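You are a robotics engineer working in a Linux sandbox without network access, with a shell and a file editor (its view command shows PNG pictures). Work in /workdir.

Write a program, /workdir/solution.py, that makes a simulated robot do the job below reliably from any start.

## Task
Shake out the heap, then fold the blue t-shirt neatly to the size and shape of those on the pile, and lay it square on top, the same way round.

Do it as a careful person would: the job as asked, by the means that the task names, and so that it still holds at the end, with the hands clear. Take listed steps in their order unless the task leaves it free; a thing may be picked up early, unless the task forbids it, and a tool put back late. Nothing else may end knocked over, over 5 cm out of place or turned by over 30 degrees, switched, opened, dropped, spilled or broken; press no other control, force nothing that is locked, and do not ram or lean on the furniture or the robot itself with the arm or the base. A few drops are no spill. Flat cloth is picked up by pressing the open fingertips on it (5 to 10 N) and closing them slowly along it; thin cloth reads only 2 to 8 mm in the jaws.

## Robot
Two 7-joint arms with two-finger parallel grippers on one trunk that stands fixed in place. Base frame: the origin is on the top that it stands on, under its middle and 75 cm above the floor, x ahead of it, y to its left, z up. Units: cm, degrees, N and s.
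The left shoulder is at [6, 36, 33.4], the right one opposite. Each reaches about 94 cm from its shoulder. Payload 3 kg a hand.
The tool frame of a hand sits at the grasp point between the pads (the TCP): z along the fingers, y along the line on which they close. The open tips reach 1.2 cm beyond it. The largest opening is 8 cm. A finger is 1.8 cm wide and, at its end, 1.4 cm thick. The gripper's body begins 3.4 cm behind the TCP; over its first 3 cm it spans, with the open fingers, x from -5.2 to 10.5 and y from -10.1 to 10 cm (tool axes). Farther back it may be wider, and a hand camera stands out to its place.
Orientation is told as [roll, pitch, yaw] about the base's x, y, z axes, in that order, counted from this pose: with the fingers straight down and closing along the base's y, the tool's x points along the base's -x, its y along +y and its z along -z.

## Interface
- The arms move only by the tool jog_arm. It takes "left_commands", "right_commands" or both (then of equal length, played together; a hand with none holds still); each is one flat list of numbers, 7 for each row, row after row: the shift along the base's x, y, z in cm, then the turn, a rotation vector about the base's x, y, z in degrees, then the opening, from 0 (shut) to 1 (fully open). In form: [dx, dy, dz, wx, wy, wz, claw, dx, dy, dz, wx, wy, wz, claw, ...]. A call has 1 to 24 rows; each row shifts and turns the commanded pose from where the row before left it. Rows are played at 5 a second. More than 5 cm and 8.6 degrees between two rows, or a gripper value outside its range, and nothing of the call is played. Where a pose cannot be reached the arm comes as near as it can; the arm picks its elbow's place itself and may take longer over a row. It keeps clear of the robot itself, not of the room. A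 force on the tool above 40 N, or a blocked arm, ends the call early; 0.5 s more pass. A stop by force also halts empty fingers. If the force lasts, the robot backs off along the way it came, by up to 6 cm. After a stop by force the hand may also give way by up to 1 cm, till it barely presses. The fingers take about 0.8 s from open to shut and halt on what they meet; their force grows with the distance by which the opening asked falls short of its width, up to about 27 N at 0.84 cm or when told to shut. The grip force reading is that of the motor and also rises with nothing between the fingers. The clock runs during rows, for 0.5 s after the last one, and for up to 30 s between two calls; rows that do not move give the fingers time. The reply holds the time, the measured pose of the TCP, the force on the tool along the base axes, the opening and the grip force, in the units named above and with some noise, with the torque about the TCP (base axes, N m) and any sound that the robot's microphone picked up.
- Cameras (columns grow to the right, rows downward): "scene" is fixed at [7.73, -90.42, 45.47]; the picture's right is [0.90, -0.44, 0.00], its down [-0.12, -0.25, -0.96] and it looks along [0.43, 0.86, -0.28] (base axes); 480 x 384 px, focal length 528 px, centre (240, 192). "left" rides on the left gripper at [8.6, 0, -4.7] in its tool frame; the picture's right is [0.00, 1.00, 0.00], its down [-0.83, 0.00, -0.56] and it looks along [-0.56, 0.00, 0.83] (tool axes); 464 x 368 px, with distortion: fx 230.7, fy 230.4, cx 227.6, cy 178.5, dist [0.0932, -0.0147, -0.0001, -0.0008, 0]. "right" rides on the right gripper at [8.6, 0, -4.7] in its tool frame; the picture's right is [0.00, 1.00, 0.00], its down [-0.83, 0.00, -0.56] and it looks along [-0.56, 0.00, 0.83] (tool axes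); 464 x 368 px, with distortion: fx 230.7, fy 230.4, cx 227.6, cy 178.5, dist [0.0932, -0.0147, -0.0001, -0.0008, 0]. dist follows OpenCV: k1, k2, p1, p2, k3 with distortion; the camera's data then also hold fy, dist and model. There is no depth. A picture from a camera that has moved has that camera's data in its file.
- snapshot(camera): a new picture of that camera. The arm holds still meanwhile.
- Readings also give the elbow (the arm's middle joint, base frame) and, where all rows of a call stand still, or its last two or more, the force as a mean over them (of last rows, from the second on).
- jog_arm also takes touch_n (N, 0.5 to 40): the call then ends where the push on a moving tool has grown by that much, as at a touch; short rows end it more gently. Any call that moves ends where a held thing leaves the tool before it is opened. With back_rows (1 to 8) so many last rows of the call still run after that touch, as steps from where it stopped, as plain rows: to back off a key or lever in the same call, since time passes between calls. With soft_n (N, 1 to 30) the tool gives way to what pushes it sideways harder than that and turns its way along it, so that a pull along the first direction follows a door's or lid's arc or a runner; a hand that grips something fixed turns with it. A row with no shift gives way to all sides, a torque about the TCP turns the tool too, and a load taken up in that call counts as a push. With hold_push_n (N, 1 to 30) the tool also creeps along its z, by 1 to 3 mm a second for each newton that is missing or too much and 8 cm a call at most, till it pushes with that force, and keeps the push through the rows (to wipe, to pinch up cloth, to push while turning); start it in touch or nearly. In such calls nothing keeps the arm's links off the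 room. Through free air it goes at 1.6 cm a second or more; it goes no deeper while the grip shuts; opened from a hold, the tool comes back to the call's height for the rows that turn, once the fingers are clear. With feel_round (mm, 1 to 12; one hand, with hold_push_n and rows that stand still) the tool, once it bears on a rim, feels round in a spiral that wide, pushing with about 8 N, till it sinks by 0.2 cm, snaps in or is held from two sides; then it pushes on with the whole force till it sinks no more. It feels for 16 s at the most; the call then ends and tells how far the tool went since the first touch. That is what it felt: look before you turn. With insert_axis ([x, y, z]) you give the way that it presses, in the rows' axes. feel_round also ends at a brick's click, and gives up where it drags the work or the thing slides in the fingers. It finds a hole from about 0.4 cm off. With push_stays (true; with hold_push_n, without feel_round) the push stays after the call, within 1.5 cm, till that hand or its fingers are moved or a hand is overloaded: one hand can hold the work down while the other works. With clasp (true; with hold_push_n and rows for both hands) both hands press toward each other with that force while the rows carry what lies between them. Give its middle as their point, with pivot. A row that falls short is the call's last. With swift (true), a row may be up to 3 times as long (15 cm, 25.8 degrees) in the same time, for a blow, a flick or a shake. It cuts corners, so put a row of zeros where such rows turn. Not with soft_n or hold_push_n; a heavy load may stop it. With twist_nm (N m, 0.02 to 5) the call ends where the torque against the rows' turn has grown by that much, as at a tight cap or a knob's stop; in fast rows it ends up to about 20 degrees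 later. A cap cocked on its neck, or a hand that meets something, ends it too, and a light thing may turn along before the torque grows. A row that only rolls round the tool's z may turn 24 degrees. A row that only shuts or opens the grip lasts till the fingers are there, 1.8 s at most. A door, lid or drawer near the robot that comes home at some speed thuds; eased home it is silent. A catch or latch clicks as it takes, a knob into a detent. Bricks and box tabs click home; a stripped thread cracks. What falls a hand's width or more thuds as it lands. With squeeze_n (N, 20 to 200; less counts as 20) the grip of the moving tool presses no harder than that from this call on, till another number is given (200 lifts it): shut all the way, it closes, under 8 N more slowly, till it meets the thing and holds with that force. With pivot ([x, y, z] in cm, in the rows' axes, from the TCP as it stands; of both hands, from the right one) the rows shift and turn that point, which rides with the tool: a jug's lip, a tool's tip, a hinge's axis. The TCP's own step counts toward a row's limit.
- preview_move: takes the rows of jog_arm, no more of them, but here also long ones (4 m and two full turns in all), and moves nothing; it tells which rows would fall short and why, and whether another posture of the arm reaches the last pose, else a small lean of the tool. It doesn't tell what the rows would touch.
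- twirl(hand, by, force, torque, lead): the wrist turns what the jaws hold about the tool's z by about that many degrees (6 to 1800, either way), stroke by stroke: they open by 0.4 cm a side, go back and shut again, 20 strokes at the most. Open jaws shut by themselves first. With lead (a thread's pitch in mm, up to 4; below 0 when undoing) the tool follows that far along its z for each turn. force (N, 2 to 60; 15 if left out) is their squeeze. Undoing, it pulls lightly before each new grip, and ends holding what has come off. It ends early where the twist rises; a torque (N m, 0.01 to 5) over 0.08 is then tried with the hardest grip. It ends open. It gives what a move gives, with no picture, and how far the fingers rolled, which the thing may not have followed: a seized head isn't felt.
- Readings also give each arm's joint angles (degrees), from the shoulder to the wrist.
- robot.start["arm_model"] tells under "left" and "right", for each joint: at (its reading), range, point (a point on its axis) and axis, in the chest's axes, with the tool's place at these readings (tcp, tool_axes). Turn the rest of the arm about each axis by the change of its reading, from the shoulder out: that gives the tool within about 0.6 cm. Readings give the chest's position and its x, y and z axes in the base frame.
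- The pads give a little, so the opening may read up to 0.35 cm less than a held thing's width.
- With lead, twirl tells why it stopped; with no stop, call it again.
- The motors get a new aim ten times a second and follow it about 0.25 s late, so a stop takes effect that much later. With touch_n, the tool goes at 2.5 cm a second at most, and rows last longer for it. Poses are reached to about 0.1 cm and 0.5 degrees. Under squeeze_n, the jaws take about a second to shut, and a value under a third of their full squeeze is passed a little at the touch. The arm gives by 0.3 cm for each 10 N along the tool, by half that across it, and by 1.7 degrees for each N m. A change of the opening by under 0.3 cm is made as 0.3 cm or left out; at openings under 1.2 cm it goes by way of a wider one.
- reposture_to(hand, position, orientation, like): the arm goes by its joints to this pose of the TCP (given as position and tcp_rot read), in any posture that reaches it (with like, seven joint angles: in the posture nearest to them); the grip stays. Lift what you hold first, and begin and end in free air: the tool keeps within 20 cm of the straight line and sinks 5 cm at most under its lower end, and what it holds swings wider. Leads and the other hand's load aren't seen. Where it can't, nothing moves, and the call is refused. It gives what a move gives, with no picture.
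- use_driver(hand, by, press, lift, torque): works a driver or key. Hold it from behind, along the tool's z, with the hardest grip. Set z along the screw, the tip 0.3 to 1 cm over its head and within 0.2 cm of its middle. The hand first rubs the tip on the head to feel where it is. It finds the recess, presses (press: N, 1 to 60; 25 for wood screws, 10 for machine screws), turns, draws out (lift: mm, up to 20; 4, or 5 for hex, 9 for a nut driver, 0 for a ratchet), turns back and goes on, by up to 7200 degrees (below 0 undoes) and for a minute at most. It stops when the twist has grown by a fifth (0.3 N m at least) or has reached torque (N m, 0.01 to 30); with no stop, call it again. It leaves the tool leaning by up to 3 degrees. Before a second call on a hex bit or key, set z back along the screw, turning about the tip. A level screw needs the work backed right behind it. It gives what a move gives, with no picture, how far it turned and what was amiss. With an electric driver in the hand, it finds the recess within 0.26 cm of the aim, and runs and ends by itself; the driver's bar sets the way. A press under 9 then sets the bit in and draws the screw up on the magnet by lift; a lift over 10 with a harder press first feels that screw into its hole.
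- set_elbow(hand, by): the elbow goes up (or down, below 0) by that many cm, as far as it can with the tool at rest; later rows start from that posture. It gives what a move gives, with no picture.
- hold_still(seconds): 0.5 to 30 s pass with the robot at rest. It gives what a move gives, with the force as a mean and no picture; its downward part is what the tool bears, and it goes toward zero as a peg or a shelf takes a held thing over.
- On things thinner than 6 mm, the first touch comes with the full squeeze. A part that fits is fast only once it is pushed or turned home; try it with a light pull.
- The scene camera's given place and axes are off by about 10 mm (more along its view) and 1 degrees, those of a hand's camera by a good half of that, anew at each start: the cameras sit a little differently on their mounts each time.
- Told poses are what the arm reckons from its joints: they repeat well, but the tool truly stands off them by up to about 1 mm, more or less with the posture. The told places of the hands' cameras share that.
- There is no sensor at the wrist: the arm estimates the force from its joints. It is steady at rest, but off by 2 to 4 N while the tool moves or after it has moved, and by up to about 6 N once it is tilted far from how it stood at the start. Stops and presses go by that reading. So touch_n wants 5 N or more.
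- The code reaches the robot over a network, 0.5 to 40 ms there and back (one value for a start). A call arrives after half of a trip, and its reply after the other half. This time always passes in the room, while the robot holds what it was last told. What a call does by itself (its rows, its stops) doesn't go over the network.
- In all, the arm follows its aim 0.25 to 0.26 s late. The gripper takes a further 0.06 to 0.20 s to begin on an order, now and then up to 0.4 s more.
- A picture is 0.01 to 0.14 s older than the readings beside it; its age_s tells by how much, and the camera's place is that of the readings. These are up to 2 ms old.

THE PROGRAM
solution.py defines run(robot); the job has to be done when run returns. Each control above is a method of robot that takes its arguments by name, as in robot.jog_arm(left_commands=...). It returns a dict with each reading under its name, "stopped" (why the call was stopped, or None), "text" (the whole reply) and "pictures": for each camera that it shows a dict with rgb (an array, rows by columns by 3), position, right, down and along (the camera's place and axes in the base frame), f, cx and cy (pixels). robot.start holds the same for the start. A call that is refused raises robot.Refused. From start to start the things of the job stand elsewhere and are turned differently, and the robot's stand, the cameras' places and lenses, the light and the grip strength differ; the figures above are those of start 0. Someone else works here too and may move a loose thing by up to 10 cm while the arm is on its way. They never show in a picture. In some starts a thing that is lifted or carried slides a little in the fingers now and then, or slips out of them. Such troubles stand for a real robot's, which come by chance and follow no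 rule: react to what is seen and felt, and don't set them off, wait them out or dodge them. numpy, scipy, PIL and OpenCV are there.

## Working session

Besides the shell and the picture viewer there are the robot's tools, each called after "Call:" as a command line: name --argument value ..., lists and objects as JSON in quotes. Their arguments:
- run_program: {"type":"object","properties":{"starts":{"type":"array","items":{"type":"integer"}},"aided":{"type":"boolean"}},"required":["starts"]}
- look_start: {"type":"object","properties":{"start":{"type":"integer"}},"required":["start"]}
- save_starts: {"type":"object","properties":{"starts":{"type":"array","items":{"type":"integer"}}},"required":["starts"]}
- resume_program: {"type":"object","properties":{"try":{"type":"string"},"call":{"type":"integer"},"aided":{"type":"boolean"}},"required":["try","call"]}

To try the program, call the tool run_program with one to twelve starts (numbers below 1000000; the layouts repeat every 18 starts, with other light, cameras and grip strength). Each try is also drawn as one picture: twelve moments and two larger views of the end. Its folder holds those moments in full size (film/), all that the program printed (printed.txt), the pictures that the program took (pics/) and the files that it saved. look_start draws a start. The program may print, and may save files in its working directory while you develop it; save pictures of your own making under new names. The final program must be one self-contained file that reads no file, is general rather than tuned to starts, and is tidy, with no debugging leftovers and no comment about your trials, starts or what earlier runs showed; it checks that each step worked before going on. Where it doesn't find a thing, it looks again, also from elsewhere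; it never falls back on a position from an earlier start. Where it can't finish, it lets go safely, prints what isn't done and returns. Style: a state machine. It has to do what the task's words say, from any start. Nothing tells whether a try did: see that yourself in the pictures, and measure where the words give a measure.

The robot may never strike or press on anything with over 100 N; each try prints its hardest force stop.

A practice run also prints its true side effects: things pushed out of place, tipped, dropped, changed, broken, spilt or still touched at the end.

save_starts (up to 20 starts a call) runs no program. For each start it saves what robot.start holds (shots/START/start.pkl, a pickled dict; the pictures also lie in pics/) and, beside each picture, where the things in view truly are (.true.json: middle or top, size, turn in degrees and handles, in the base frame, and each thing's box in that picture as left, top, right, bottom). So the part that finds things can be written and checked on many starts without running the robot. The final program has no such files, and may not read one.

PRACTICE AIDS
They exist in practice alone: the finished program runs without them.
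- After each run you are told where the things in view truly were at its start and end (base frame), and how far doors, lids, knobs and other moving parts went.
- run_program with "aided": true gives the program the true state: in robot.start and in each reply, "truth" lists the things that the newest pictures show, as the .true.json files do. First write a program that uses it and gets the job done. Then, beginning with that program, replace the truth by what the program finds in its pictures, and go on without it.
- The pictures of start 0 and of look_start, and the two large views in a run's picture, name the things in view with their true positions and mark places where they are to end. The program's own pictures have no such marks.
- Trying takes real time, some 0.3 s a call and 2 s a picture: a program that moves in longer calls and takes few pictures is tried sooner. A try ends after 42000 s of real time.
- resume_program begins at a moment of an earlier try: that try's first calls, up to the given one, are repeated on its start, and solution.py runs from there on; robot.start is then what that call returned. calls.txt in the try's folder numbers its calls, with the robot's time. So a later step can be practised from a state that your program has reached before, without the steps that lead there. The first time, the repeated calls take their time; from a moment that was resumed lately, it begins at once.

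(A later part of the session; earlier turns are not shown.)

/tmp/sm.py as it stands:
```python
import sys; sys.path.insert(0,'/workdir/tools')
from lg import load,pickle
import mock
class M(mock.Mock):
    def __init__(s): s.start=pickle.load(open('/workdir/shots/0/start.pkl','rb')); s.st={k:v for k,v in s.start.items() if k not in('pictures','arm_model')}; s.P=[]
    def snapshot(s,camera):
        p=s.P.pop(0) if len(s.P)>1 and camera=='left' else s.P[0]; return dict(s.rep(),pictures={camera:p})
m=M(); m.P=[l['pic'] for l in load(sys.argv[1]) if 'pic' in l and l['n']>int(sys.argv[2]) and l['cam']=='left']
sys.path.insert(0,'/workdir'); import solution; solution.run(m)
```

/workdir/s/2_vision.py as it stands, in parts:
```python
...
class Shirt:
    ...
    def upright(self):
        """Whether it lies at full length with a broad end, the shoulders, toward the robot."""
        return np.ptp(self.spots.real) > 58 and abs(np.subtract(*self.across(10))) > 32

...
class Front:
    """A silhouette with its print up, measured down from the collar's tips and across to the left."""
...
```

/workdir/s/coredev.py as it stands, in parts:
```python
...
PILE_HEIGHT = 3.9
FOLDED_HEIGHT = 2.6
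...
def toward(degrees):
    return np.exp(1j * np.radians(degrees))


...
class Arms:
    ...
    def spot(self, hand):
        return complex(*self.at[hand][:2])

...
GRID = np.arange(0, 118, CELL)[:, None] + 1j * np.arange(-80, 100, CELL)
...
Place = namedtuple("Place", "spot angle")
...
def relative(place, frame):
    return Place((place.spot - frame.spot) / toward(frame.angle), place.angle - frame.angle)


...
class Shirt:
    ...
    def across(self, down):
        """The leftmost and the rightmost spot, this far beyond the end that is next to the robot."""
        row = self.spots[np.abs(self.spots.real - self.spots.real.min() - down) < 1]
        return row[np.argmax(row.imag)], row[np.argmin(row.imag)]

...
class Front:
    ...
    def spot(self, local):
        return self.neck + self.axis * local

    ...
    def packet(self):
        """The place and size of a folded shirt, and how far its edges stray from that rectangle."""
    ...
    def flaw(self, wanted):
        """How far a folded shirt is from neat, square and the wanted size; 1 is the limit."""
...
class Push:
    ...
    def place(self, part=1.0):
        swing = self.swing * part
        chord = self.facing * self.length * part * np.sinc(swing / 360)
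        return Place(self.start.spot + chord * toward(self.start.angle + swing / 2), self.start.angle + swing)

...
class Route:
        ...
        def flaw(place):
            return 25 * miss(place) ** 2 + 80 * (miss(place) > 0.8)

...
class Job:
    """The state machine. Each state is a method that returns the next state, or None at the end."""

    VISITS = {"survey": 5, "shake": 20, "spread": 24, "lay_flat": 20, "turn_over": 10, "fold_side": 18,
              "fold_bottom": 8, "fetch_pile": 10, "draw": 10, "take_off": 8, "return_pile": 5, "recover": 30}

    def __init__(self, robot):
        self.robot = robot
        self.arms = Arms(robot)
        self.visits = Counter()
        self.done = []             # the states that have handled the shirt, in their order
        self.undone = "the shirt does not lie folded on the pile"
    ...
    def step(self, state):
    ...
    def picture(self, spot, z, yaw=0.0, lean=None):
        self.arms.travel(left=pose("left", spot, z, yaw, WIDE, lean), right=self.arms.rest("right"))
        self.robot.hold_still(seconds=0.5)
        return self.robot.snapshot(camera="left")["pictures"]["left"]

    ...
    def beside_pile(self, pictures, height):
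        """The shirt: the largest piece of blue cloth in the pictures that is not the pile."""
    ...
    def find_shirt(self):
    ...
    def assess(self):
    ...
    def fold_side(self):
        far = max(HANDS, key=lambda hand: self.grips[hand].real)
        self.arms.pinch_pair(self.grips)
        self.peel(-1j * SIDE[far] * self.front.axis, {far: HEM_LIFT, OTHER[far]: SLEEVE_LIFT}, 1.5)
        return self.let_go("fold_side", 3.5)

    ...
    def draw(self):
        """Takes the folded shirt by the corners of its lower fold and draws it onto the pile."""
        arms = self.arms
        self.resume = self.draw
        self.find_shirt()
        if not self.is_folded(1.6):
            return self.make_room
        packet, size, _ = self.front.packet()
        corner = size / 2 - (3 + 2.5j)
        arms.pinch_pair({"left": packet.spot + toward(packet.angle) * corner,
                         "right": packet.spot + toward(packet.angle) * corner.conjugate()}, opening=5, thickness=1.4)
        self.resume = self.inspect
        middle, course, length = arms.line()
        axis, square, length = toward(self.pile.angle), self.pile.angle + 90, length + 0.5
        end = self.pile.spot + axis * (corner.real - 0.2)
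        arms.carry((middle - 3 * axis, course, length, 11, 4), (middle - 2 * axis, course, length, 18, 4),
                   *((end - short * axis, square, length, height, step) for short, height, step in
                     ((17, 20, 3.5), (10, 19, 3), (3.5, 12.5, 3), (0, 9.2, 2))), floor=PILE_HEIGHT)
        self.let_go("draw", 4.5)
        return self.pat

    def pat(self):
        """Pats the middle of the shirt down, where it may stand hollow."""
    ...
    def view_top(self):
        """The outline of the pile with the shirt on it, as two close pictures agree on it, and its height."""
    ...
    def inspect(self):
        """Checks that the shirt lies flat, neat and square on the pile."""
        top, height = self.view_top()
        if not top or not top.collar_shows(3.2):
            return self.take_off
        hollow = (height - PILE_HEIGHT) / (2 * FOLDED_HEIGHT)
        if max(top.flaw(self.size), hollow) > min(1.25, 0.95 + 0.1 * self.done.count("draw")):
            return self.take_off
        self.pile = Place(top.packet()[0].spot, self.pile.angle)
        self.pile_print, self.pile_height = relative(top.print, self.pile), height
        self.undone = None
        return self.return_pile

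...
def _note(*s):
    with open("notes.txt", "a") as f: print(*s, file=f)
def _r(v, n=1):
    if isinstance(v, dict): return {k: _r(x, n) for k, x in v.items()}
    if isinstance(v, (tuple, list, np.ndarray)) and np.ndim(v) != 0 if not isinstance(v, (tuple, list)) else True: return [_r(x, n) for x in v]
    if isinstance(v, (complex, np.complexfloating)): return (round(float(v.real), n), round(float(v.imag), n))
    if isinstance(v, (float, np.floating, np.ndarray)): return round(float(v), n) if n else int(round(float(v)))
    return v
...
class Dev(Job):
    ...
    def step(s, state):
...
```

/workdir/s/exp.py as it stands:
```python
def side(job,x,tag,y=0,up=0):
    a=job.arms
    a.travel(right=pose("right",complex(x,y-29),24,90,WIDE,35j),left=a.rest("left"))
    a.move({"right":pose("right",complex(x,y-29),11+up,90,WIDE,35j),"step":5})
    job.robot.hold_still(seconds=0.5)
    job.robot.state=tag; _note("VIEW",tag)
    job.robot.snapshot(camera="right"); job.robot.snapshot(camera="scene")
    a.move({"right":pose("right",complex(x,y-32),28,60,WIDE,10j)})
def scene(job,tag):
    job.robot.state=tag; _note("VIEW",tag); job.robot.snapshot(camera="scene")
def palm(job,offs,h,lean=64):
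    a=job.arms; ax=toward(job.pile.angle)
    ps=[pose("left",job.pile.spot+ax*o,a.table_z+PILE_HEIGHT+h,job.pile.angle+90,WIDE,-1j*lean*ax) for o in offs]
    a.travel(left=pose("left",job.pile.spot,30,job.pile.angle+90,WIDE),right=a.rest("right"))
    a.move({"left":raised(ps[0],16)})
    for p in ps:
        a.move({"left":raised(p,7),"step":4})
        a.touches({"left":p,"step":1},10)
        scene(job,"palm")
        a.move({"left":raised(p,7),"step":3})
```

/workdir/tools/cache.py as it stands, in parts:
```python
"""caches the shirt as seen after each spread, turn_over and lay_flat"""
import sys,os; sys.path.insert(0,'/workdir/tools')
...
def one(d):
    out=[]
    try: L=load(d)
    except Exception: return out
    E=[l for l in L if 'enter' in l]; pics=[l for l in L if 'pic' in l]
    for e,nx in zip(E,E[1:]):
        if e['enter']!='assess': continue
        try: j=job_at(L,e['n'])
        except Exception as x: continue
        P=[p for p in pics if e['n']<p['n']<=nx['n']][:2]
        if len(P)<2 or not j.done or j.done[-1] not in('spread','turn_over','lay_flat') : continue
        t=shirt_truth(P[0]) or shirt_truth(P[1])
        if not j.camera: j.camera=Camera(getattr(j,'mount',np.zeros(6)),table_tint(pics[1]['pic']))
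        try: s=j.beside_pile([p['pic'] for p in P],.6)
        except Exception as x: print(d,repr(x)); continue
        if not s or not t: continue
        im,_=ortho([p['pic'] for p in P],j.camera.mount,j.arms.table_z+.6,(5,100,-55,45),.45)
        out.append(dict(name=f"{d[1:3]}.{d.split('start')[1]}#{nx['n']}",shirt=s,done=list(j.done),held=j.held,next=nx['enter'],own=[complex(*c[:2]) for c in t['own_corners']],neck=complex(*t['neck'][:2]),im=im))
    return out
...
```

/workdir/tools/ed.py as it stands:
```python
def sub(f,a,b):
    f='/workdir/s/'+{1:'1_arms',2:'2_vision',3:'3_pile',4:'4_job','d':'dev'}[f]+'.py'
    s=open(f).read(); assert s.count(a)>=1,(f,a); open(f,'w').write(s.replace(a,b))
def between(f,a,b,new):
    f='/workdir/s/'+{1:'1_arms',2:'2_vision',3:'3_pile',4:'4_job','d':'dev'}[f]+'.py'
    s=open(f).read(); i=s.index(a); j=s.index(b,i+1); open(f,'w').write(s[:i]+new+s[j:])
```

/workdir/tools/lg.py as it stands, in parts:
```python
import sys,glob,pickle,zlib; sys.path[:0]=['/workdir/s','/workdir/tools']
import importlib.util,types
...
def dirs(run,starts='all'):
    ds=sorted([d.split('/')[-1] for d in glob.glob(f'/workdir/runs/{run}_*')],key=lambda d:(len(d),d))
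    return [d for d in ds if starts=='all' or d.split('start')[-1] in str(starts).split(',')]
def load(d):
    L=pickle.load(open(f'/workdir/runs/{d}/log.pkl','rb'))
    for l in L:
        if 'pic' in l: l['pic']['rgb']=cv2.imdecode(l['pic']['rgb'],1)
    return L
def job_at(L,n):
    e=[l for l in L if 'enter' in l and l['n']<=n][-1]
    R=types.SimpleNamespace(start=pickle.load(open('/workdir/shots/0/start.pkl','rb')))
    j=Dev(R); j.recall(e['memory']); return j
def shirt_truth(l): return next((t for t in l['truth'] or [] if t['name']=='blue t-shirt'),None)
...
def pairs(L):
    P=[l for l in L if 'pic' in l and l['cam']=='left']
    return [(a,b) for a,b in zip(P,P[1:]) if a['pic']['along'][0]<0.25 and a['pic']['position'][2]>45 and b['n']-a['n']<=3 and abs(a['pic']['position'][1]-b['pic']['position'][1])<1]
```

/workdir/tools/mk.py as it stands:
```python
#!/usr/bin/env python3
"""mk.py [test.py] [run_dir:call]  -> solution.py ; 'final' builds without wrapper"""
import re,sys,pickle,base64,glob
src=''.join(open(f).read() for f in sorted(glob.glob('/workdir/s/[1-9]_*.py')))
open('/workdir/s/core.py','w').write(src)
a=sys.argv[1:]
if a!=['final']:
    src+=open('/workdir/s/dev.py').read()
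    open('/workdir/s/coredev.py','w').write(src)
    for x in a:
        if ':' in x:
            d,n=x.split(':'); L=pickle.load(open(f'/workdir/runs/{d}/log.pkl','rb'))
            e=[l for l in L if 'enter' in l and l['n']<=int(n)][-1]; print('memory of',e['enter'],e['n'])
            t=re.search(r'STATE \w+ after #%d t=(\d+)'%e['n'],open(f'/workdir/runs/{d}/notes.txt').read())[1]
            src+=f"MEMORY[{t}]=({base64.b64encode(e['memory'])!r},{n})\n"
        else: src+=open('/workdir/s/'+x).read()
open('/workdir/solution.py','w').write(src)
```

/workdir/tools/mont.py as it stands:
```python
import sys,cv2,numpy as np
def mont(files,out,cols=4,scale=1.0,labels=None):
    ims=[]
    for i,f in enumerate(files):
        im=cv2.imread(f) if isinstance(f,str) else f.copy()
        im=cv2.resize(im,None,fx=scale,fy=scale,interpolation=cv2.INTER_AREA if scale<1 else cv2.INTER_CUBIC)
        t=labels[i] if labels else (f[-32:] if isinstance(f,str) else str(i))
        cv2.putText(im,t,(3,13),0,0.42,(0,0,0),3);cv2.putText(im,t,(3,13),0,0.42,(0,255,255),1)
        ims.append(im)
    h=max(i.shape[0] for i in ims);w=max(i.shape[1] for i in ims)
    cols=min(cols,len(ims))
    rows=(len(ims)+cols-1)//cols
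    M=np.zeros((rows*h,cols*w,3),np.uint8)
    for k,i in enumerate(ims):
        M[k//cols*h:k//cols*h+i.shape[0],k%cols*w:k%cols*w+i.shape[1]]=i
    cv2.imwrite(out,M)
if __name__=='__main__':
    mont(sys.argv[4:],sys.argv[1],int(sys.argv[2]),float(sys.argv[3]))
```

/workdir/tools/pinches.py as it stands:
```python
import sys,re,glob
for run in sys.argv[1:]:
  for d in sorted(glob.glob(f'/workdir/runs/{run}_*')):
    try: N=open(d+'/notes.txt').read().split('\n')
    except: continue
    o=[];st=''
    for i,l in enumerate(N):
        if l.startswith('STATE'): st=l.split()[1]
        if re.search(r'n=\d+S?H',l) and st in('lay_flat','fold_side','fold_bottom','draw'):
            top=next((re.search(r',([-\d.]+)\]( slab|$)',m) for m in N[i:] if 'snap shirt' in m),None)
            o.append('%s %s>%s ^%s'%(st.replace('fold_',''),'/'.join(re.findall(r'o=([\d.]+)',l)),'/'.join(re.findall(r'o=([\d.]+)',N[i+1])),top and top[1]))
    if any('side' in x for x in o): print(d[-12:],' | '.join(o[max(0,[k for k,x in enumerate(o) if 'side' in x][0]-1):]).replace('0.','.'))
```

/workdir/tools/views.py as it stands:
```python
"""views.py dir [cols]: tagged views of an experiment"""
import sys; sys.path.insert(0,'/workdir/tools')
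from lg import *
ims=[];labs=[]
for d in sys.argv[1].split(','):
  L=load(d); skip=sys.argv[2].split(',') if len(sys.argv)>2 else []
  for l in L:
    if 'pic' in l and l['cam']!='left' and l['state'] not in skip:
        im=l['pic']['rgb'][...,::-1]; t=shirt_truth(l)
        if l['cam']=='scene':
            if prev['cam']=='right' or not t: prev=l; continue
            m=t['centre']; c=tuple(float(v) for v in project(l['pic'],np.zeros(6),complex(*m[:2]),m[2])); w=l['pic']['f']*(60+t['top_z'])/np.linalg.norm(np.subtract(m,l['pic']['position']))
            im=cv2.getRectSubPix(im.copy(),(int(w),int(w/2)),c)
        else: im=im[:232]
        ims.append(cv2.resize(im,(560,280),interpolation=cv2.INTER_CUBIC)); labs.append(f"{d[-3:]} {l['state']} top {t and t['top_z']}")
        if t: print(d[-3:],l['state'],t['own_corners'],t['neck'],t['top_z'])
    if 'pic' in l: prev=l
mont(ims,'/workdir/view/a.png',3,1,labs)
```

View /workdir/view/b.png

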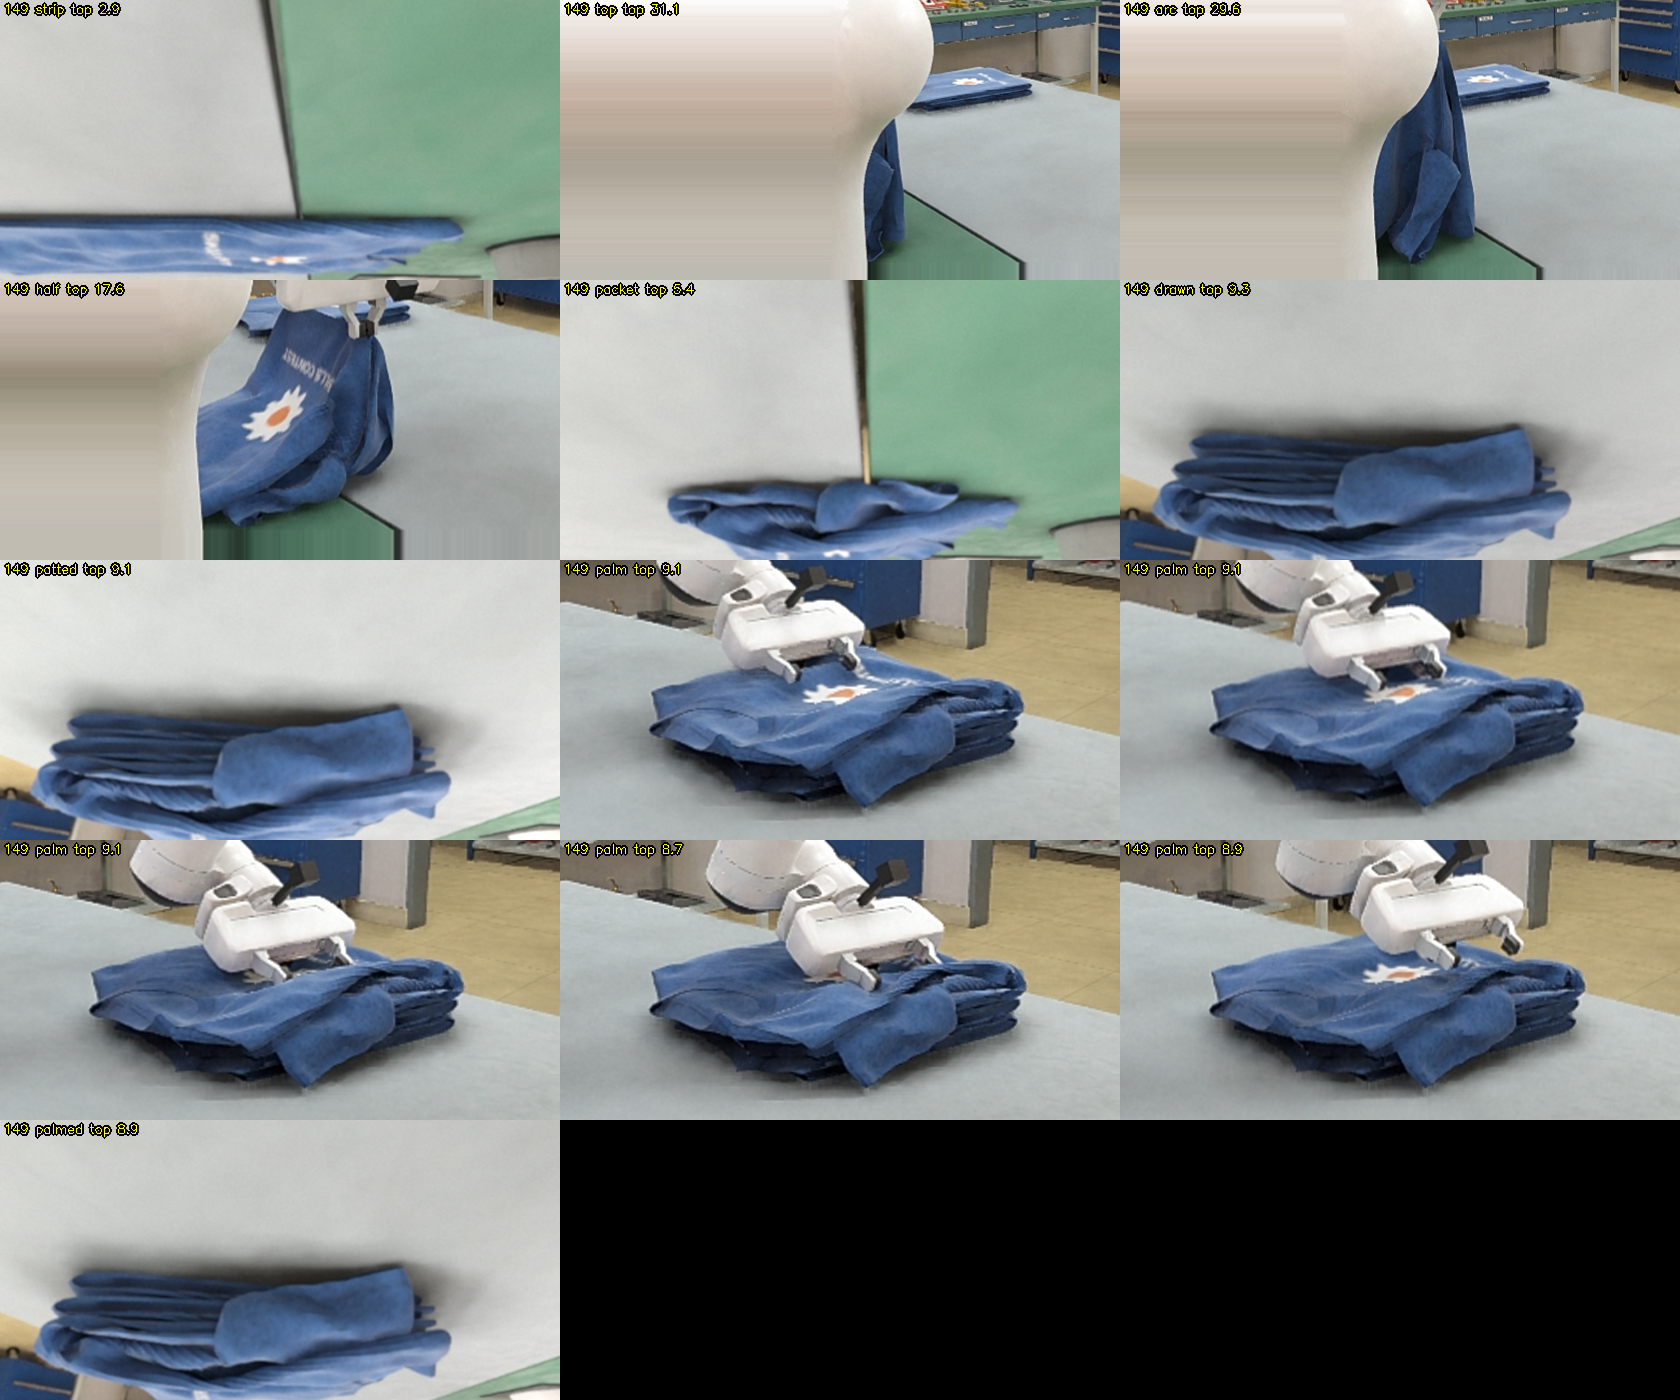

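View /workdir/view/a.png

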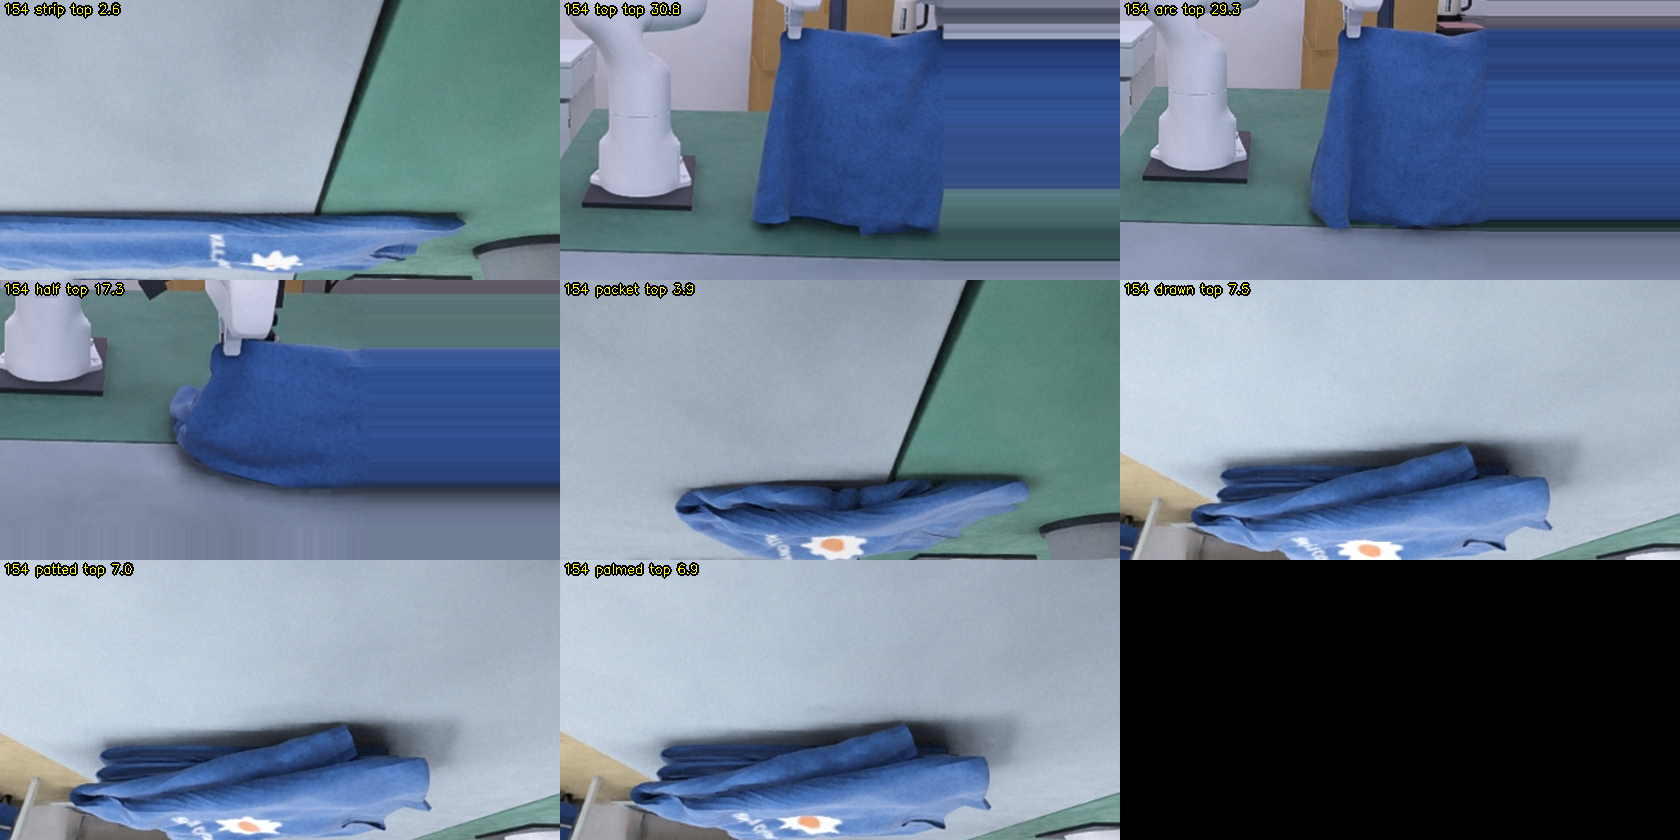

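```bash
cd /workdir && cat > tools/insp.py <<'E'
import sys; sys.path.insert(0,'/workdir/tools')
from lg import *
from multiprocessing import Pool
def one(d):
    L=load(d); out=[]
    ns=[e['n'] for e in L if e.get('enter')=='inspect']
    if not ns and d[:3] in('035','036'): ns=[[l for l in L if 'pic' in l][-3]['n']]
    for n in ns:
        A=[l for l in L if 'pic' in l and l['n']>n][:3]; P=[l for l in A if l['pic']['position'][2]>40][:2]
        if len(P)<2: continue
        j=job_at(L,n); it=iter(P); j.picture=lambda *a:next(it)['pic']
        top,h=j.view_top(); t=shirt_truth(P[0])
        sl=[t for p in A for t in p['truth'] or [] if t['name'].startswith('folded')]
        s=''
        if sl:
            sl=max(sl,key=lambda t:t['centre'][2]); c=complex(*sl['centre'][:2]); ax=toward(sl['yaw']-90)
            C=np.array([(complex(*p[:2])-c)/ax for p in t['corners']+[t['neck']]])
            s='TRUE pileerr %s ext %s neck %s top %.1f'%(rr(relative(Place(c,sl['yaw']-90),j.pile)),rr([C.real.min(),C.real.max(),C.imag.min(),C.imag.max()]),rr(C[4]),t['top_z']-j.arms.table_z-3.9)
        loc=(GRID[top.mask]-j.pile.spot)/toward(j.pile.angle)
        pk=top.packet()
        out.append('%s flaw %.2f h %.1f size %s ext %s print %s packet %s | %s'%(d[:3]+d[9:],top.flaw(j.size),h-3.9,rr(j.size),rr([loc.real.min(),loc.real.max(),loc.imag.min(),loc.imag.max()]),rr(relative(top.print,j.pile)),rr([relative(pk[0],j.pile),pk[1],pk[2]]),s))
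    return out
with Pool(6) as P:
    for o in P.map(one,sum([dirs(r) for r in sys.argv[1:]],[])):
        for l in o: print(l.replace(', ',','))
E
cd /tmp; python3 /workdir/tools/insp.py 031 032 033 034 035 036; for s in 144 152 157; do echo $s; grep "STATE make\|STATE fetch\|STATE ret\|PUSH\|DRAG\|END" /workdir/runs/034_start$s/notes.txt | sed 's/grips.*pile=//; s/size.*//'; done
```

```text
031109 flaw 0.90 h 2.9 size (36.3,27.6) ext [-17.3,19.3,-13.9,15.8] print [(4.0,0.5),0.1] packet [[(1.1,0.6),-1.7],(36.7,28.7),1.1] | TRUE pileerr [(0.7,0.0),-0.3] ext [-16.2,17.3,-14.0,14.1] neck (-16.2,0.8) top 3.7
031111 flaw 1.05 h 2.2 size (36.3,27.5) ext [-16.6,18.9,-14.6,15.4] print [(5.5,-0.5),1.1] packet [[(1.3,0.3),-2.0],(34.9,28.7),1.1] | TRUE pileerr [(0.9,-0.1),0.9] ext [-15.6,16.9,-14.6,13.1] neck (-15.6,-0.5) top 3.8
031112 flaw 0.85 h 4.4 size (36.4,27.8) ext [-17.4,19.8,-14.4,15.4] print [(4.3,0.8),4.1] packet [[(1.3,0.4),-1.4],(36.4,28.9),0.8] | TRUE pileerr [(1.3,-0.2),-2.3] ext [-16.7,17.8,-13.9,15.3] neck (-16.7,-0.7) top 4.2
031123 flaw 0.81 h 3.1 size (36.6,28.1) ext [-17.7,20.3,-14.1,15.3] print [(4.5,0.5),-5.5] packet [[(1.3,0.4),-1.8],(37.6,28.9),1.2] | TRUE pileerr [(0.2,-0.2),-0.4] ext [-16.6,18.8,-13.6,15.6] neck (-16.6,0.9) top 3.9
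031125 flaw 1.05 h 2.4 size (36.4,28.1) ext [-17.8,19.0,-16.1,14.4] print [(4.0,-0.3),-0.4] packet [[(0.7,-0.5),1.8],(36.7,29.4),0.9] | TRUE pileerr [(0.4,0.1),-0.5] ext [-16.4,17.7,-16.0,13.3] neck (-16.4,-0.4) top 3.9
032128 flaw 1.17 h 3.4 size (37.4,28.6) ext [-18.3,20.8,-14.5,16.2] print [(3.9,1.1),-0.8] packet [[(1.1,0.3),-1.1],(38.2,28.5),1.8] | TRUE pileerr [(0.4,-0.0),-1.9] ext [-17.4,19.6,-13.7,14.6] neck (-17.4,0.7) top 3.7
032132 flaw 0.83 h 7.0 size (37.4,28.9) ext [-18.3,20.6,-15.1,15.4] print [(3.8,-0.5),-3.2] packet [[(0.4,0.1),-1.0],(37.0,29.4),1.2] | TRUE pileerr [(0.5,0.1),-2.1] ext [-18.3,20.3,-15.6,14.3] neck (-18.3,-0.5) top 6.2
032135 flaw 1.08 h 3.7 size (37.5,28.9) ext [-18.7,20.6,-15.1,16.4] print [(3.8,-0.0),-1.9] packet [[(1.0,0.5),-0.9],(38.5,30.0),1.5] | TRUE pileerr [(0.0,0.1),-1.0] ext [-17.6,21.5,-14.9,15.7] neck (-17.6,0.2) top 3.3
032137 flaw 0.90 h 2.8 size (37.1,28.6) ext [-17.7,20.7,-14.4,15.3] print [(4.0,-0.1),3.0] packet [[(1.3,0.2),-0.4],(37.9,29.1),1.3] | TRUE pileerr [(0.4,0.0),-1.3] ext [-16.4,19.8,-14.6,13.7] neck (-16.4,0.1) top 3.7
033132 flaw 0.70 h 4.7 size (37.4,28.9) ext [-18.8,19.4,-14.3,15.4] print [(2.9,0.1),-2.7] packet [[(-0.3,0.3),-0.4],(37.0,29.0),1.0] | TRUE pileerr [(0.1,0.1),-0.8] ext [-18.4,19.4,-13.9,14.5] neck (-18.4,0.3) top 4.5
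034144 flaw 0.93 h 2.8 size (37.1,28.4) ext [-17.0,19.7,-15.2,14.8] print [(4.5,0.3),-0.4] packet [[(1.2,-0.5),0.7],(36.1,28.4),1.4] | TRUE pileerr [(0.5,-0.1),-0.6] ext [-16.2,18.8,-14.6,15.1] neck (-16.2,0.7) top 3.3
034149 flaw 0.94 h 4.9 size (37.1,28.5) ext [-19.2,18.9,-15.6,15.0] print [(3.2,-0.2),-2.7] packet [[(0.1,-0.3),0.7],(37.6,29.4),1.4] | TRUE pileerr [(0.3,-0.1),-1.1] ext [-19.8,17.9,-15.2,14.1] neck (-19.8,-1.1) top 5.3
034152 flaw 0.93 h 2.8 size (37.0,28.4) ext [-18.1,20.1,-16.7,13.6] print [(4.0,-0.8),6.6] packet [[(1.3,-0.7),3.8],(37.3,28.3),1.4] | TRUE pileerr [(0.6,-0.1),-0.7] ext [-16.3,19.3,-17.0,13.5] neck (-16.3,-3.1) top 4.0
034157 flaw 0.83 h 3.0 size (37.4,29.2) ext [-18.7,19.2,-15.2,15.7] print [(3.3,1.7),-2.1] packet [[(0.3,0.1),-0.4],(37.6,29.4),1.1] | TRUE pileerr [(0.2,0.2),-0.9] ext [-17.0,17.9,-14.9,14.7] neck (-17.0,1.2) top 3.8
035149 flaw 1.57 h 2.4 size (37.1,28.5) ext [-18.5,20.0,-15.6,16.8] print [(2.8,1.6),0.8] packet [[(0.5,0.5),-2.8],(37.6,31.2),1.2] | TRUE pileerr [(1.1,-0.1),-0.4] ext [-19.9,16.4,-14.4,16.0] neck (-19.9,2.6) top 5.3
036154 flaw 1.38 h 2.9 size (37.2,28.9) ext [-18.8,19.6,-16.8,15.2] print [(3.3,0.6),-2.3] packet [[(0.5,-0.8),0.6],(38.2,30.8),2.1] | 
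144
STATE make_room after #24 t=24 [(56.4, 55.9), -4.9]
STATE fetch_pile after #137 t=266 [(56.4, 55.9), -4.9]
PUSH [(56.3, 56.1), -4.7] -> [(64.3, 30.5), 39.6] off -6.8
PUSH [(65.3, 31.0), 44.8] -> [(75.0, 1.7), -4.2] off 5.9
STATE return_pile after #191 t=350 [(75.7, 1.0), -0.4]
PUSH [(75.7, 1.0), -0.4] -> [(76.4, -9.2), 12.3] off -6.8
PUSH [(76.6, -9.9), 17.1] -> [(69.9, 10.5), 24.1] off -2.2
PUSH [(70.9, 10.3), 24.8] -> [(66.4, 19.6), 28.8] off -2.2
PUSH [(66.8, 19.0), 29.3] -> [(59.9, 34.3), 19.6] off 2.2
PUSH [(60.4, 33.6), 21.5] -> [(57.3, 56.3), -4.5] off 4.4
END t=444 home=[(56.3, 56.1), -4.7] pile=[(57.4, 55.5), -3.1] 
152
STATE make_room after #24 t=23 [(67.9, 44.7), -1.3]
PUSH [(67.9, 44.7), -1.3] -> [(67.9, 52.0), 0.1] off -0.8
STATE fetch_pile after #177 t=336 [(67.8, 51.7), 1.4]
PUSH [(67.7, 51.7), 1.8] -> [(71.6, 24.5), 15.5] off -2.2
PUSH [(72.4, 24.3), 18.7] -> [(74.6, 1.0), -5.2] off 3.8
STATE return_pile after #230 t=412 [(75.6, -0.1), -2.3]
PUSH [(75.6, -0.1), -2.3] -> [(76.1, -8.1), 12.1] off -9.0
PUSH [(76.3, -8.8), 17.5] -> [(71.5, 12.2), 13.0] off 0.0
PUSH [(71.9, 11.5), 14.9] -> [(69.7, 21.6), 12.4] off 0.0
PUSH [(69.9, 20.7), 14.2] -> [(68.4, 28.6), 8.0] off 2.2
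PUSH [(68.5, 27.7), 8.7] -> [(67.7, 44.7), -2.5] off 2.5
END t=500 home=[(67.9, 44.7), -1.3] pile=[(67.7, 43.7), -1.9] 
157
STATE make_room after #24 t=21 [(67.8, 62.9), -3.4]
STATE fetch_pile after #136 t=248 [(67.8, 62.9), -3.4]
PUSH [(67.6, 62.8), -3.4] -> [(68.5, 52.6), 13.2] off -6.8
PUSH [(69.5, 52.6), 17.9] -> [(74.2, -0.3), -3.9] off 1.4
STATE return_pile after #189 t=324 [(75.1, -0.5), -0.1]
PUSH [(75.1, -0.5), -0.1] -> [(75.8, -10.7), 12.6] off -6.8
PUSH [(76.2, -10.6), 17.3] -> [(68.4, 23.7), 12.8] off 0.0
PUSH [(68.8, 22.8), 14.7] -> [(67.2, 62.8), -7.6] off 2.1
END t=390 home=[(67.6, 62.8), -3.4] pile=[(68.0, 61.6), -6.1] 
```

```bash
cd /workdir && cat tools/cache.py && cat > /tmp/u.py <<'E'
import sys; sys.path.insert(0,'/workdir/tools')
from lg import *
from multiprocessing import Pool
def one(d):
    try: L=load(d)
    except: return []
    out=[]
    E=[e for e in L if e.get('enter') in('shake','spread','turn_over','lay_flat','fold_side')]
    for k,(e,f) in enumerate(zip(E,E[1:])):
        if e['enter']!='lay_flat': continue
        P=[l for l in L if 'pic' in l and l['n']<=f['n']][-2:]
        try: j=job_at(L,f['n']); sh=j.beside_pile([p['pic'] for p in P],.6)
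        except Exception as x: continue
        t=shirt_truth(P[0]); hw=abs(complex(*t['own_corners'][0][:2])-complex(*t['own_corners'][1][:2]))
        out.append('%s #%d len %.0f w10 %.0f w20 %.0f area %.0f print %s truehem %.0f -> %s'%(d[:3]+d[9:],f['n'],np.ptp(sh.spots.real),abs(np.subtract(*sh.across(10))),abs(np.subtract(*sh.across(20))),sh.area,sh.print and rr(sh.print.spot.imag-sh.spots.mean().imag,0),hw,' '.join(g['enter'][:4] for g in E[k+1:k+6])))
    return out
with Pool(6) as P:
    for o in P.map(one,sum([dirs(r) for r in sys.argv[1:]],[])):
        for l in o: print(l.replace(', ',','))
E
cd /tmp; python3 u.py 028 029 030 031 032 034 | sort -k6 -n
```

```text
"""caches the shirt as seen after each spread, turn_over and lay_flat"""
import sys,os; sys.path.insert(0,'/workdir/tools')
from lg import *
from multiprocessing import Pool
def one(d):
    out=[]
    try: L=load(d)
    except Exception: return out
    E=[l for l in L if 'enter' in l]; pics=[l for l in L if 'pic' in l]
    for e,nx in zip(E,E[1:]):
        if e['enter']!='assess': continue
        try: j=job_at(L,e['n'])
        except Exception as x: continue
        P=[p for p in pics if e['n']<p['n']<=nx['n']][:2]
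        if len(P)<2 or not j.done or j.done[-1] not in('spread','turn_over','lay_flat') : continue
        t=shirt_truth(P[0]) or shirt_truth(P[1])
        if not j.camera: j.camera=Camera(getattr(j,'mount',np.zeros(6)),table_tint(pics[1]['pic']))
        try: s=j.beside_pile([p['pic'] for p in P],.6)
        except Exception as x: print(d,repr(x)); continue
        if not s or not t: continue
        im,_=ortho([p['pic'] for p in P],j.camera.mount,j.arms.table_z+.6,(5,100,-55,45),.45)
        out.append(dict(name=f"{d[1:3]}.{d.split('start')[1]}#{nx['n']}",shirt=s,done=list(j.done),held=j.held,next=nx['enter'],own=[complex(*c[:2]) for c in t['own_corners']],neck=complex(*t['neck'][:2]),im=im))
    return out
ds=[d for r in sys.argv[1:] for d in dirs(r)]
C=sum(Pool(6).map(one,ds),[]); pickle.dump(C,open('/tmp/cache.pkl','wb')); print(len(C))
029100 #142 len 63 w10 20 w20 53 area 2473 print -18 truehem 40 -> lay_ turn lay_ turn lay_
02874 #112 len 66 w10 22 w20 40 area 2935 print -10 truehem 31 -> spre lay_ turn lay_ turn
02992 #165 len 70 w10 22 w20 38 area 2609 print -11 truehem 37 -> lay_ lay_ spre
02990 #154 len 70 w10 23 w20 41 area 3007 print 10 truehem 33 -> lay_ turn lay_ fold fold
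02990 #84 len 69 w10 23 w20 37 area 2544 print None truehem 36 -> turn shak shak spre lay_
02872 #119 len 69 w10 24 w20 45 area 2827 print -11 truehem 42 -> spre lay_ spre spre
029101 #116 len 68 w10 24 w20 41 area 2455 print None truehem 36 -> turn shak shak spre
032135 #152 len 69 w10 25 w20 52 area 2815 print None truehem 46 -> lay_ spre lay_ fold fold
031120 #185 len 64 w10 29 w20 33 area 1560 print None truehem 40 -> shak
02992 #196 len 63 w10 30 w20 40 area 2550 print -7 truehem 28 -> spre
034151 #104 len 62 w10 34 w20 41 area 2451 print None truehem 20 -> turn lay_ spre lay_ spre
034151 #132 len 59 w10 37 w20 43 area 2510 print 11 truehem 24 -> spre lay_ spre lay_ shak
034151 #162 len 62 w10 37 w20 45 area 2692 print 12 truehem 25 -> spre lay_ shak spre turn
029100 #86 len 69 w10 38 w20 45 area 2574 print -3 truehem 41 -> shak shak spre lay_ lay_
034151 #192 len 61 w10 39 w20 46 area 2659 print 11 truehem 25 -> shak spre turn shak
02992 #181 len 69 w10 41 w20 53 area 2861 print None truehem 39 -> lay_ spre
02990 #170 len 65 w10 42 w20 50 area 2695 print None truehem 36 -> turn lay_ fold fold shak
031112 #109 len 68 w10 43 w20 53 area 2913 print 2 truehem 40 -> spre lay_ fold fold
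02874 #141 len 67 w10 44 w20 51 area 3065 print None truehem 41 -> turn lay_ turn lay_ spre
02996 #156 len 57 w10 44 w20 46 area 2615 print None truehem 44 -> shak
032134 #160 len 24 w10 45 w20 47 area 755 print None truehem 24 -> shak shak spre
031109 #102 len 64 w10 46 w20 57 area 2958 print 0 truehem 47 -> spre lay_ fold fold
034154 #224 len 61 w10 46 w20 57 area 2878 print 1 truehem 46 -> spre
031125 #104 len 58 w10 48 w20 53 area 2574 print 3 truehem 42 -> spre lay_ fold fold
02882 #127 len 68 w10 49 w20 57 area 3238 print None truehem 45 -> turn lay_ fold fold
029100 #158 len 68 w10 50 w20 58 area 3163 print None truehem 44 -> turn lay_ turn lay_ turn
031123 #109 len 66 w10 50 w20 49 area 2882 print 5 truehem 40 -> spre lay_ fold fold
032135 #165 len 58 w10 50 w20 52 area 2663 print 6 truehem 44 -> spre lay_ fold fold shak
031112 #141 len 68 w10 52 w20 58 area 3279 print 1 truehem 46 -> fold fold
02874 #161 len 66 w10 53 w20 55 area 3128 print None truehem 43 -> turn lay_ spre
02878 #114 len 69 w10 53 w20 59 area 3327 print -1 truehem 44 -> fold fold
02881 #131 len 70 w10 53 w20 58 area 3296 print -1 truehem 46 -> fold fold
032137 #151 len 68 w10 53 w20 56 area 3224 print -1 truehem 46 -> fold fold
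034144 #102 len 68 w10 53 w20 55 area 3236 print 0 truehem 47 -> fold fold
032128 #123 len 68 w10 54 w20 57 area 3249 print 1 truehem 46 -> fold fold
032132 #119 len 69 w10 54 w20 57 area 3329 print 0 truehem 46 -> fold fold shak
034154 #104 len 69 w10 54 w20 59 area 3329 print -1 truehem 48 -> fold fold shak shak shak
02872 #147 len 46 w10 55 w20 57 area 2252 print None truehem 29 -> spre spre
02874 #179 len 62 w10 55 w20 54 area 2917 print 3 truehem 43 -> spre
029100 #188 len 68 w10 55 w20 59 area 3256 print None truehem 45 -> turn lay_ turn lay_ turn
029100 #215 len 67 w10 55 w20 60 area 3239 print None truehem 44 -> turn lay_ turn
029100 #241 len 67 w10 55 w20 61 area 3272 print None truehem 46 -> turn
02990 #203 len 66 w10 55 w20 57 area 3108 print -1 truehem 46 -> fold fold shak
031111 #104 len 68 w10 55 w20 58 area 3272 print 0 truehem 49 -> fold fold
031125 #140 len 69 w10 55 w20 60 area 3370 print 0 truehem 48 -> fold fold
034149 #100 len 63 w10 55 w20 57 area 3020 print 0 truehem 46 -> spre lay_ fold fold
034149 #129 len 68 w10 55 w20 58 area 3294 print 1 truehem 48 -> fold fold
034152 #112 len 63 w10 55 w20 55 area 2969 print 3 truehem 47 -> spre lay_ fold fold
02882 #146 len 66 w10 56 w20 57 area 3121 print 2 truehem 44 -> fold fold
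02886 #111 len 68 w10 56 w20 58 area 3312 print 1 truehem 44 -> fold shak shak spre
02997 #103 len 68 w10 56 w20 61 area 3327 print -1 truehem 47 -> fold fold
031123 #138 len 69 w10 56 w20 57 area 3310 print 1 truehem 47 -> fold fold
034157 #102 len 69 w10 56 w20 61 area 3378 print 0 truehem 48 -> fold fold
031109 #133 len 67 w10 57 w20 60 area 3285 print 0 truehem 48 -> fold fold
034152 #142 len 68 w10 57 w20 58 area 3265 print 1 truehem 47 -> fold fold
032135 #197 len 69 w10 58 w20 60 area 3395 print 0 truehem 47 -> fold fold shak
```

```bash
cd /workdir && python3 - <<'E'
import sys; sys.path.insert(0,'tools')
from ed import *
sub(2,"self.across(10))) > 32","self.across(10))) > 40")
sub(4,"(corner.real - 0.2)","(corner.real - 0.7)")
sub(4,'''        hollow = (height - PILE_HEIGHT) / (2 * FOLDED_HEIGHT)
        if max(top.flaw(self.size), hollow) > min(1.25, 0.95 + 0.1 * self.done.count("draw")):
''','''        hollow = (height - PILE_HEIGHT) / (1.7 * FOLDED_HEIGHT)
        worst = max(top.flaw(self.size), top.overhang(self.pile, self.size), hollow)
        if worst > min(1.25, 1 + 0.08 * self.done.count("draw")):
''')
open('s/2_vision.py','a').write('''
    def overhang(self, place, size):
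        """How far the cloth reaches beyond this rectangle; 1 is the limit."""
        local = (GRID[self.mask] - place.spot) / toward(place.angle)
        return max((np.abs(local.real).max() - size.real / 2) / 2.5, (np.abs(local.imag).max() - size.imag / 2) / 2.2)
''')
E
cat > s/spy.py <<'E'
def spy(job,relax=1.0):
    fl=Front.flaw
    def flaw(s,w):
        v=fl(s,w); _note("FLAW",_r(v,2),_r(s.packet()),"emblem",_r(s.emblem),"tips",_r(abs(s.tips[0]-s.tips[1]))); return v/relax
    Front.flaw=flaw
    vt=Job.view_top
    def view_top(job):
        job.picture(job.pile.spot-toward(job.pile.angle)*(20-14j),22,job.pile.angle-35)
        top,h=vt(job); _note("HEIGHT",h and _r(h-PILE_HEIGHT),"over",top and _r(top.overhang(job.pile,job.size),2))
        return top,h
    Job.view_top=view_top
E
cat > s/t4.py <<'E'
BOTTOM_LIFT=(33,26)
def main(job):
    spy(job,1.6); a=job.arms
    job.fold_side(); job.assess(); job.fold_side(); job.assess(); job.step(job.fold_bottom)
    side(job,36,"packet")
    job.find_shirt(); job.front.flaw(job.size)
    job.step(job.fetch_pile); job.step(job.draw)
    x=job.pile.spot.real
    side(job,x,"drawn",0,3); job.pat(); job.step(job.inspect)
E
sed -i 's/WIDE,35j/WIDE,52j/g; s/11+up/15+up/' s/exp.py
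python3 tools/mk.py spy.py exp.py t4.py 034_start149:129 034_start154:104; cd /tmp && rm -f notes.txt && python3 sm.py 034_start149 129
```

```text
memory of fold_side 129
memory of fold_side 104
EXCEPTION   self.peel(-1j * SIDE[far] * self.front.axis, {far: HEM_LIFT, OTHER[far]: SLEEVE_LIFT}, 1.5)
                                ^^^^^^^^^^^^^^^
AttributeError: 'NoneType' object has no attribute 'axis'

t=6 loosen shake spread spread lay_flat
```

```bash
cd /workdir && sed -i 's/    job.fold_side(); job.assess(); job.fold_side()/    job.find_shirt(); job.next_fold(); job.fold_side(); job.assess(); job.fold_side()/' s/t4.py && python3 tools/mk.py spy.py exp.py t4.py 034_start149:129 034_start154:104; cd /tmp && rm -f notes.txt && python3 sm.py 034_start149 123
```

```text
memory of fold_side 129
memory of fold_side 104
t=112 loosen shake spread spread lay_flat fold_side fold_side fold_bottom draw
```

Call:
resume_program --try "034_start154" --call 104 --aided true

```text
start 154: the program ran to its end; ended at 339 s after 105 calls; force stops 0; side effects: shirts was pushed out of place; picture: runs/037_start154/film.png
truly, at the start (base frame, cm): blue t-shirt middle [46.4, -23.6, 4.4], its own corners (two of the hem, then the upper outer ends) [[54.8, -27.4, -0.8], [52.2, -25.6, -0.8], [55.1, -18.6, 1.6], [54.0, -19.3, -0.9]], the middle of its top edge [43.4, -22.7, 7.8], 10% lying open
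truly, at the end (base frame, cm): blue t-shirt middle [75.8, 1.2, 4.1], its own corners (two of the hem, then the upper outer ends) [[64.1, -3.9, 3.8], [62.5, 3.1, 3.9], [68.0, 0.8, 3.5], [70.0, 0.7, 3.5]], the middle of its top edge [56.7, 1.0, 3.1], 30% lying open
t=338 loosen shake spread spread lay_flat fold_side fold_side fold_bottom draw
```

Call:
resume_program --try "034_start149" --call 129 --aided true

```text
start 149: the program ran to its end; ended at 416 s after 108 calls; force stops 0; side effects: shirts was pushed out of place; picture: runs/038_start149/film.png
truly, at the start (base frame, cm): blue t-shirt middle [49.3, -17.3, 5.0], its own corners (two of the hem, then the upper outer ends) [[58.1, -20.0, -0.2], [55.3, -18.6, -0.2], [57.4, -11.2, 2.2], [56.4, -12.1, -0.3]], the middle of its top edge [46.3, -16.7, 8.3], 10% lying open
truly, at the end (base frame, cm): blue t-shirt middle [75.5, -1.0, 5.0], its own corners (two of the hem, then the upper outer ends) [[65.0, -6.4, 3.9], [63.4, 7.6, 4.3], [69.1, 2.3, 4.6], [68.4, -3.9, 5.3]], the middle of its top edge [56.1, 1.1, 3.7], 31% lying open; folded blue t-shirt middle [74.4, -1.3, 2.5], turned 84.0 degrees
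t=415 loosen shake spread spread lay_flat spread lay_flat fold_side fold_side fold_bottom draw
```

```bash
cd /tmp; python3 /workdir/tools/views.py 037_start154,038_start149 | sed 's/, /,/g'; cp /workdir/view/a.png /tmp/v1.png; python3 /workdir/tools/insp.py 037 038; python3 /workdir/tools/pinches.py 037 038;  grep -h "FLAW\|HEIGHT" /workdir/runs/03[78]*/notes.txt; python3 /workdir/tools/folds.py '03[78]' all 0.2; python3 - <<'E'
import cv2,numpy as np
a=cv2.imread('/tmp/v1.png'); b=cv2.imread('/workdir/view/a.png')
t=[a[:280,:560],a[:280,560:1120],a[:280,1120:],a[280:,:560]]
a=np.vstack([np.hstack(t[:2]),np.hstack(t[2:])]); h=max(len(a),len(b))
cv2.imwrite('/workdir/view/a.png',np.hstack([np.pad(x,((0,h-len(x)),(0,0),(0,0))) for x in (a,b)]))
E
```

```text
154 packet [[39.1,-4.8,-0.8],[40.2,0.9,-0.8],[31.4,0.3,-0.6],[33.2,-0.9,-0.1]] [17.2,0.4,-0.8] 4.5
154 drawn [[64.1,-3.9,3.8],[62.5,3.1,4.0],[67.9,0.8,3.7],[70.0,0.6,3.6]] [56.7,1.0,3.1] 6.6
149 packet [[42.5,-2.5,0.0],[42.0,7.1,-0.3],[31.8,6.2,0.0],[32.2,0.2,-0.3]] [17.0,3.7,-0.2] 5.6
149 drawn [[65.0,-6.4,3.9],[63.4,7.5,4.3],[69.0,2.4,4.7],[68.2,-3.9,5.4]] [56.1,1.1,3.7] 7.9
037154 flaw 0.62 h 3.5 size (37.2,28.9) ext [-18.6,19.6,-15.7,14.1] print [(3.5,0.4),2.5] packet [[(0.4,-0.5),1.9],(37.6,28.8),0.9] | TRUE pileerr [(0.1,-0.1),-0.7] ext [-17.2,18.5,-15.6,14.2] neck (-17.2,-0.2) top 3.5
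038149 flaw 0.92 h 3.4 size (37.1,28.5) ext [-18.3,18.9,-14.8,15.0] print [(3.1,-0.1),-1.4] packet [[(0.3,-0.2),-2.3],(37.0,28.4),1.4] | TRUE pileerr [(0.3,-0.1),-1.4] ext [-18.5,18.2,-13.9,15.4] neck (-18.5,0.5) top 3.8
FLAW 15.06 [[(47.3, 5.4), -1.3], (68.2, 37.3), 5.7] emblem (22.3, -0.5) tips 15.3
FLAW 14.73 [[(47.9, 0.9), -0.3], (69.4, 26.4), 1.1] emblem (22.2, -0.3) tips 15.0
FLAW 0.73 [[(34.1, 0.4), 2.4], (36.4, 28.6), 1.1] emblem (20.7, -0.3) tips 14.7
FLAW 0.84 [[(34.1, 0.4), 2.3], (36.4, 28.7), 1.3] emblem (20.7, -0.3) tips 14.7
HEIGHT 3.5 over 0.58
FLAW 0.62 [[(74.2, 1.4), 4.6], (37.6, 28.8), 0.9] emblem (21.9, -0.3) tips 14.8
FLAW 14.85 [[(47.7, 6.7), -4.1], (67.0, 34.9), 4.3] emblem (22.1, 0.0) tips 14.6
FLAW 14.72 [[(47.7, 1.9), -2.6], (67.6, 25.2), 1.5] emblem (22.0, -0.4) tips 14.9
FLAW 0.71 [[(35.0, 2.6), -4.9], (36.7, 27.9), 1.1] emblem (21.3, -0.4) tips 14.2
FLAW 0.71 [[(34.8, 2.6), -4.8], (36.4, 27.9), 1.1] emblem (21.3, -0.5) tips 14.4
HEIGHT 3.4 over 0.37
FLAW 0.92 [[(74.3, -1.4), -6.9], (37.0, 28.4), 1.4] emblem (21.4, -0.1) tips 13.2
```

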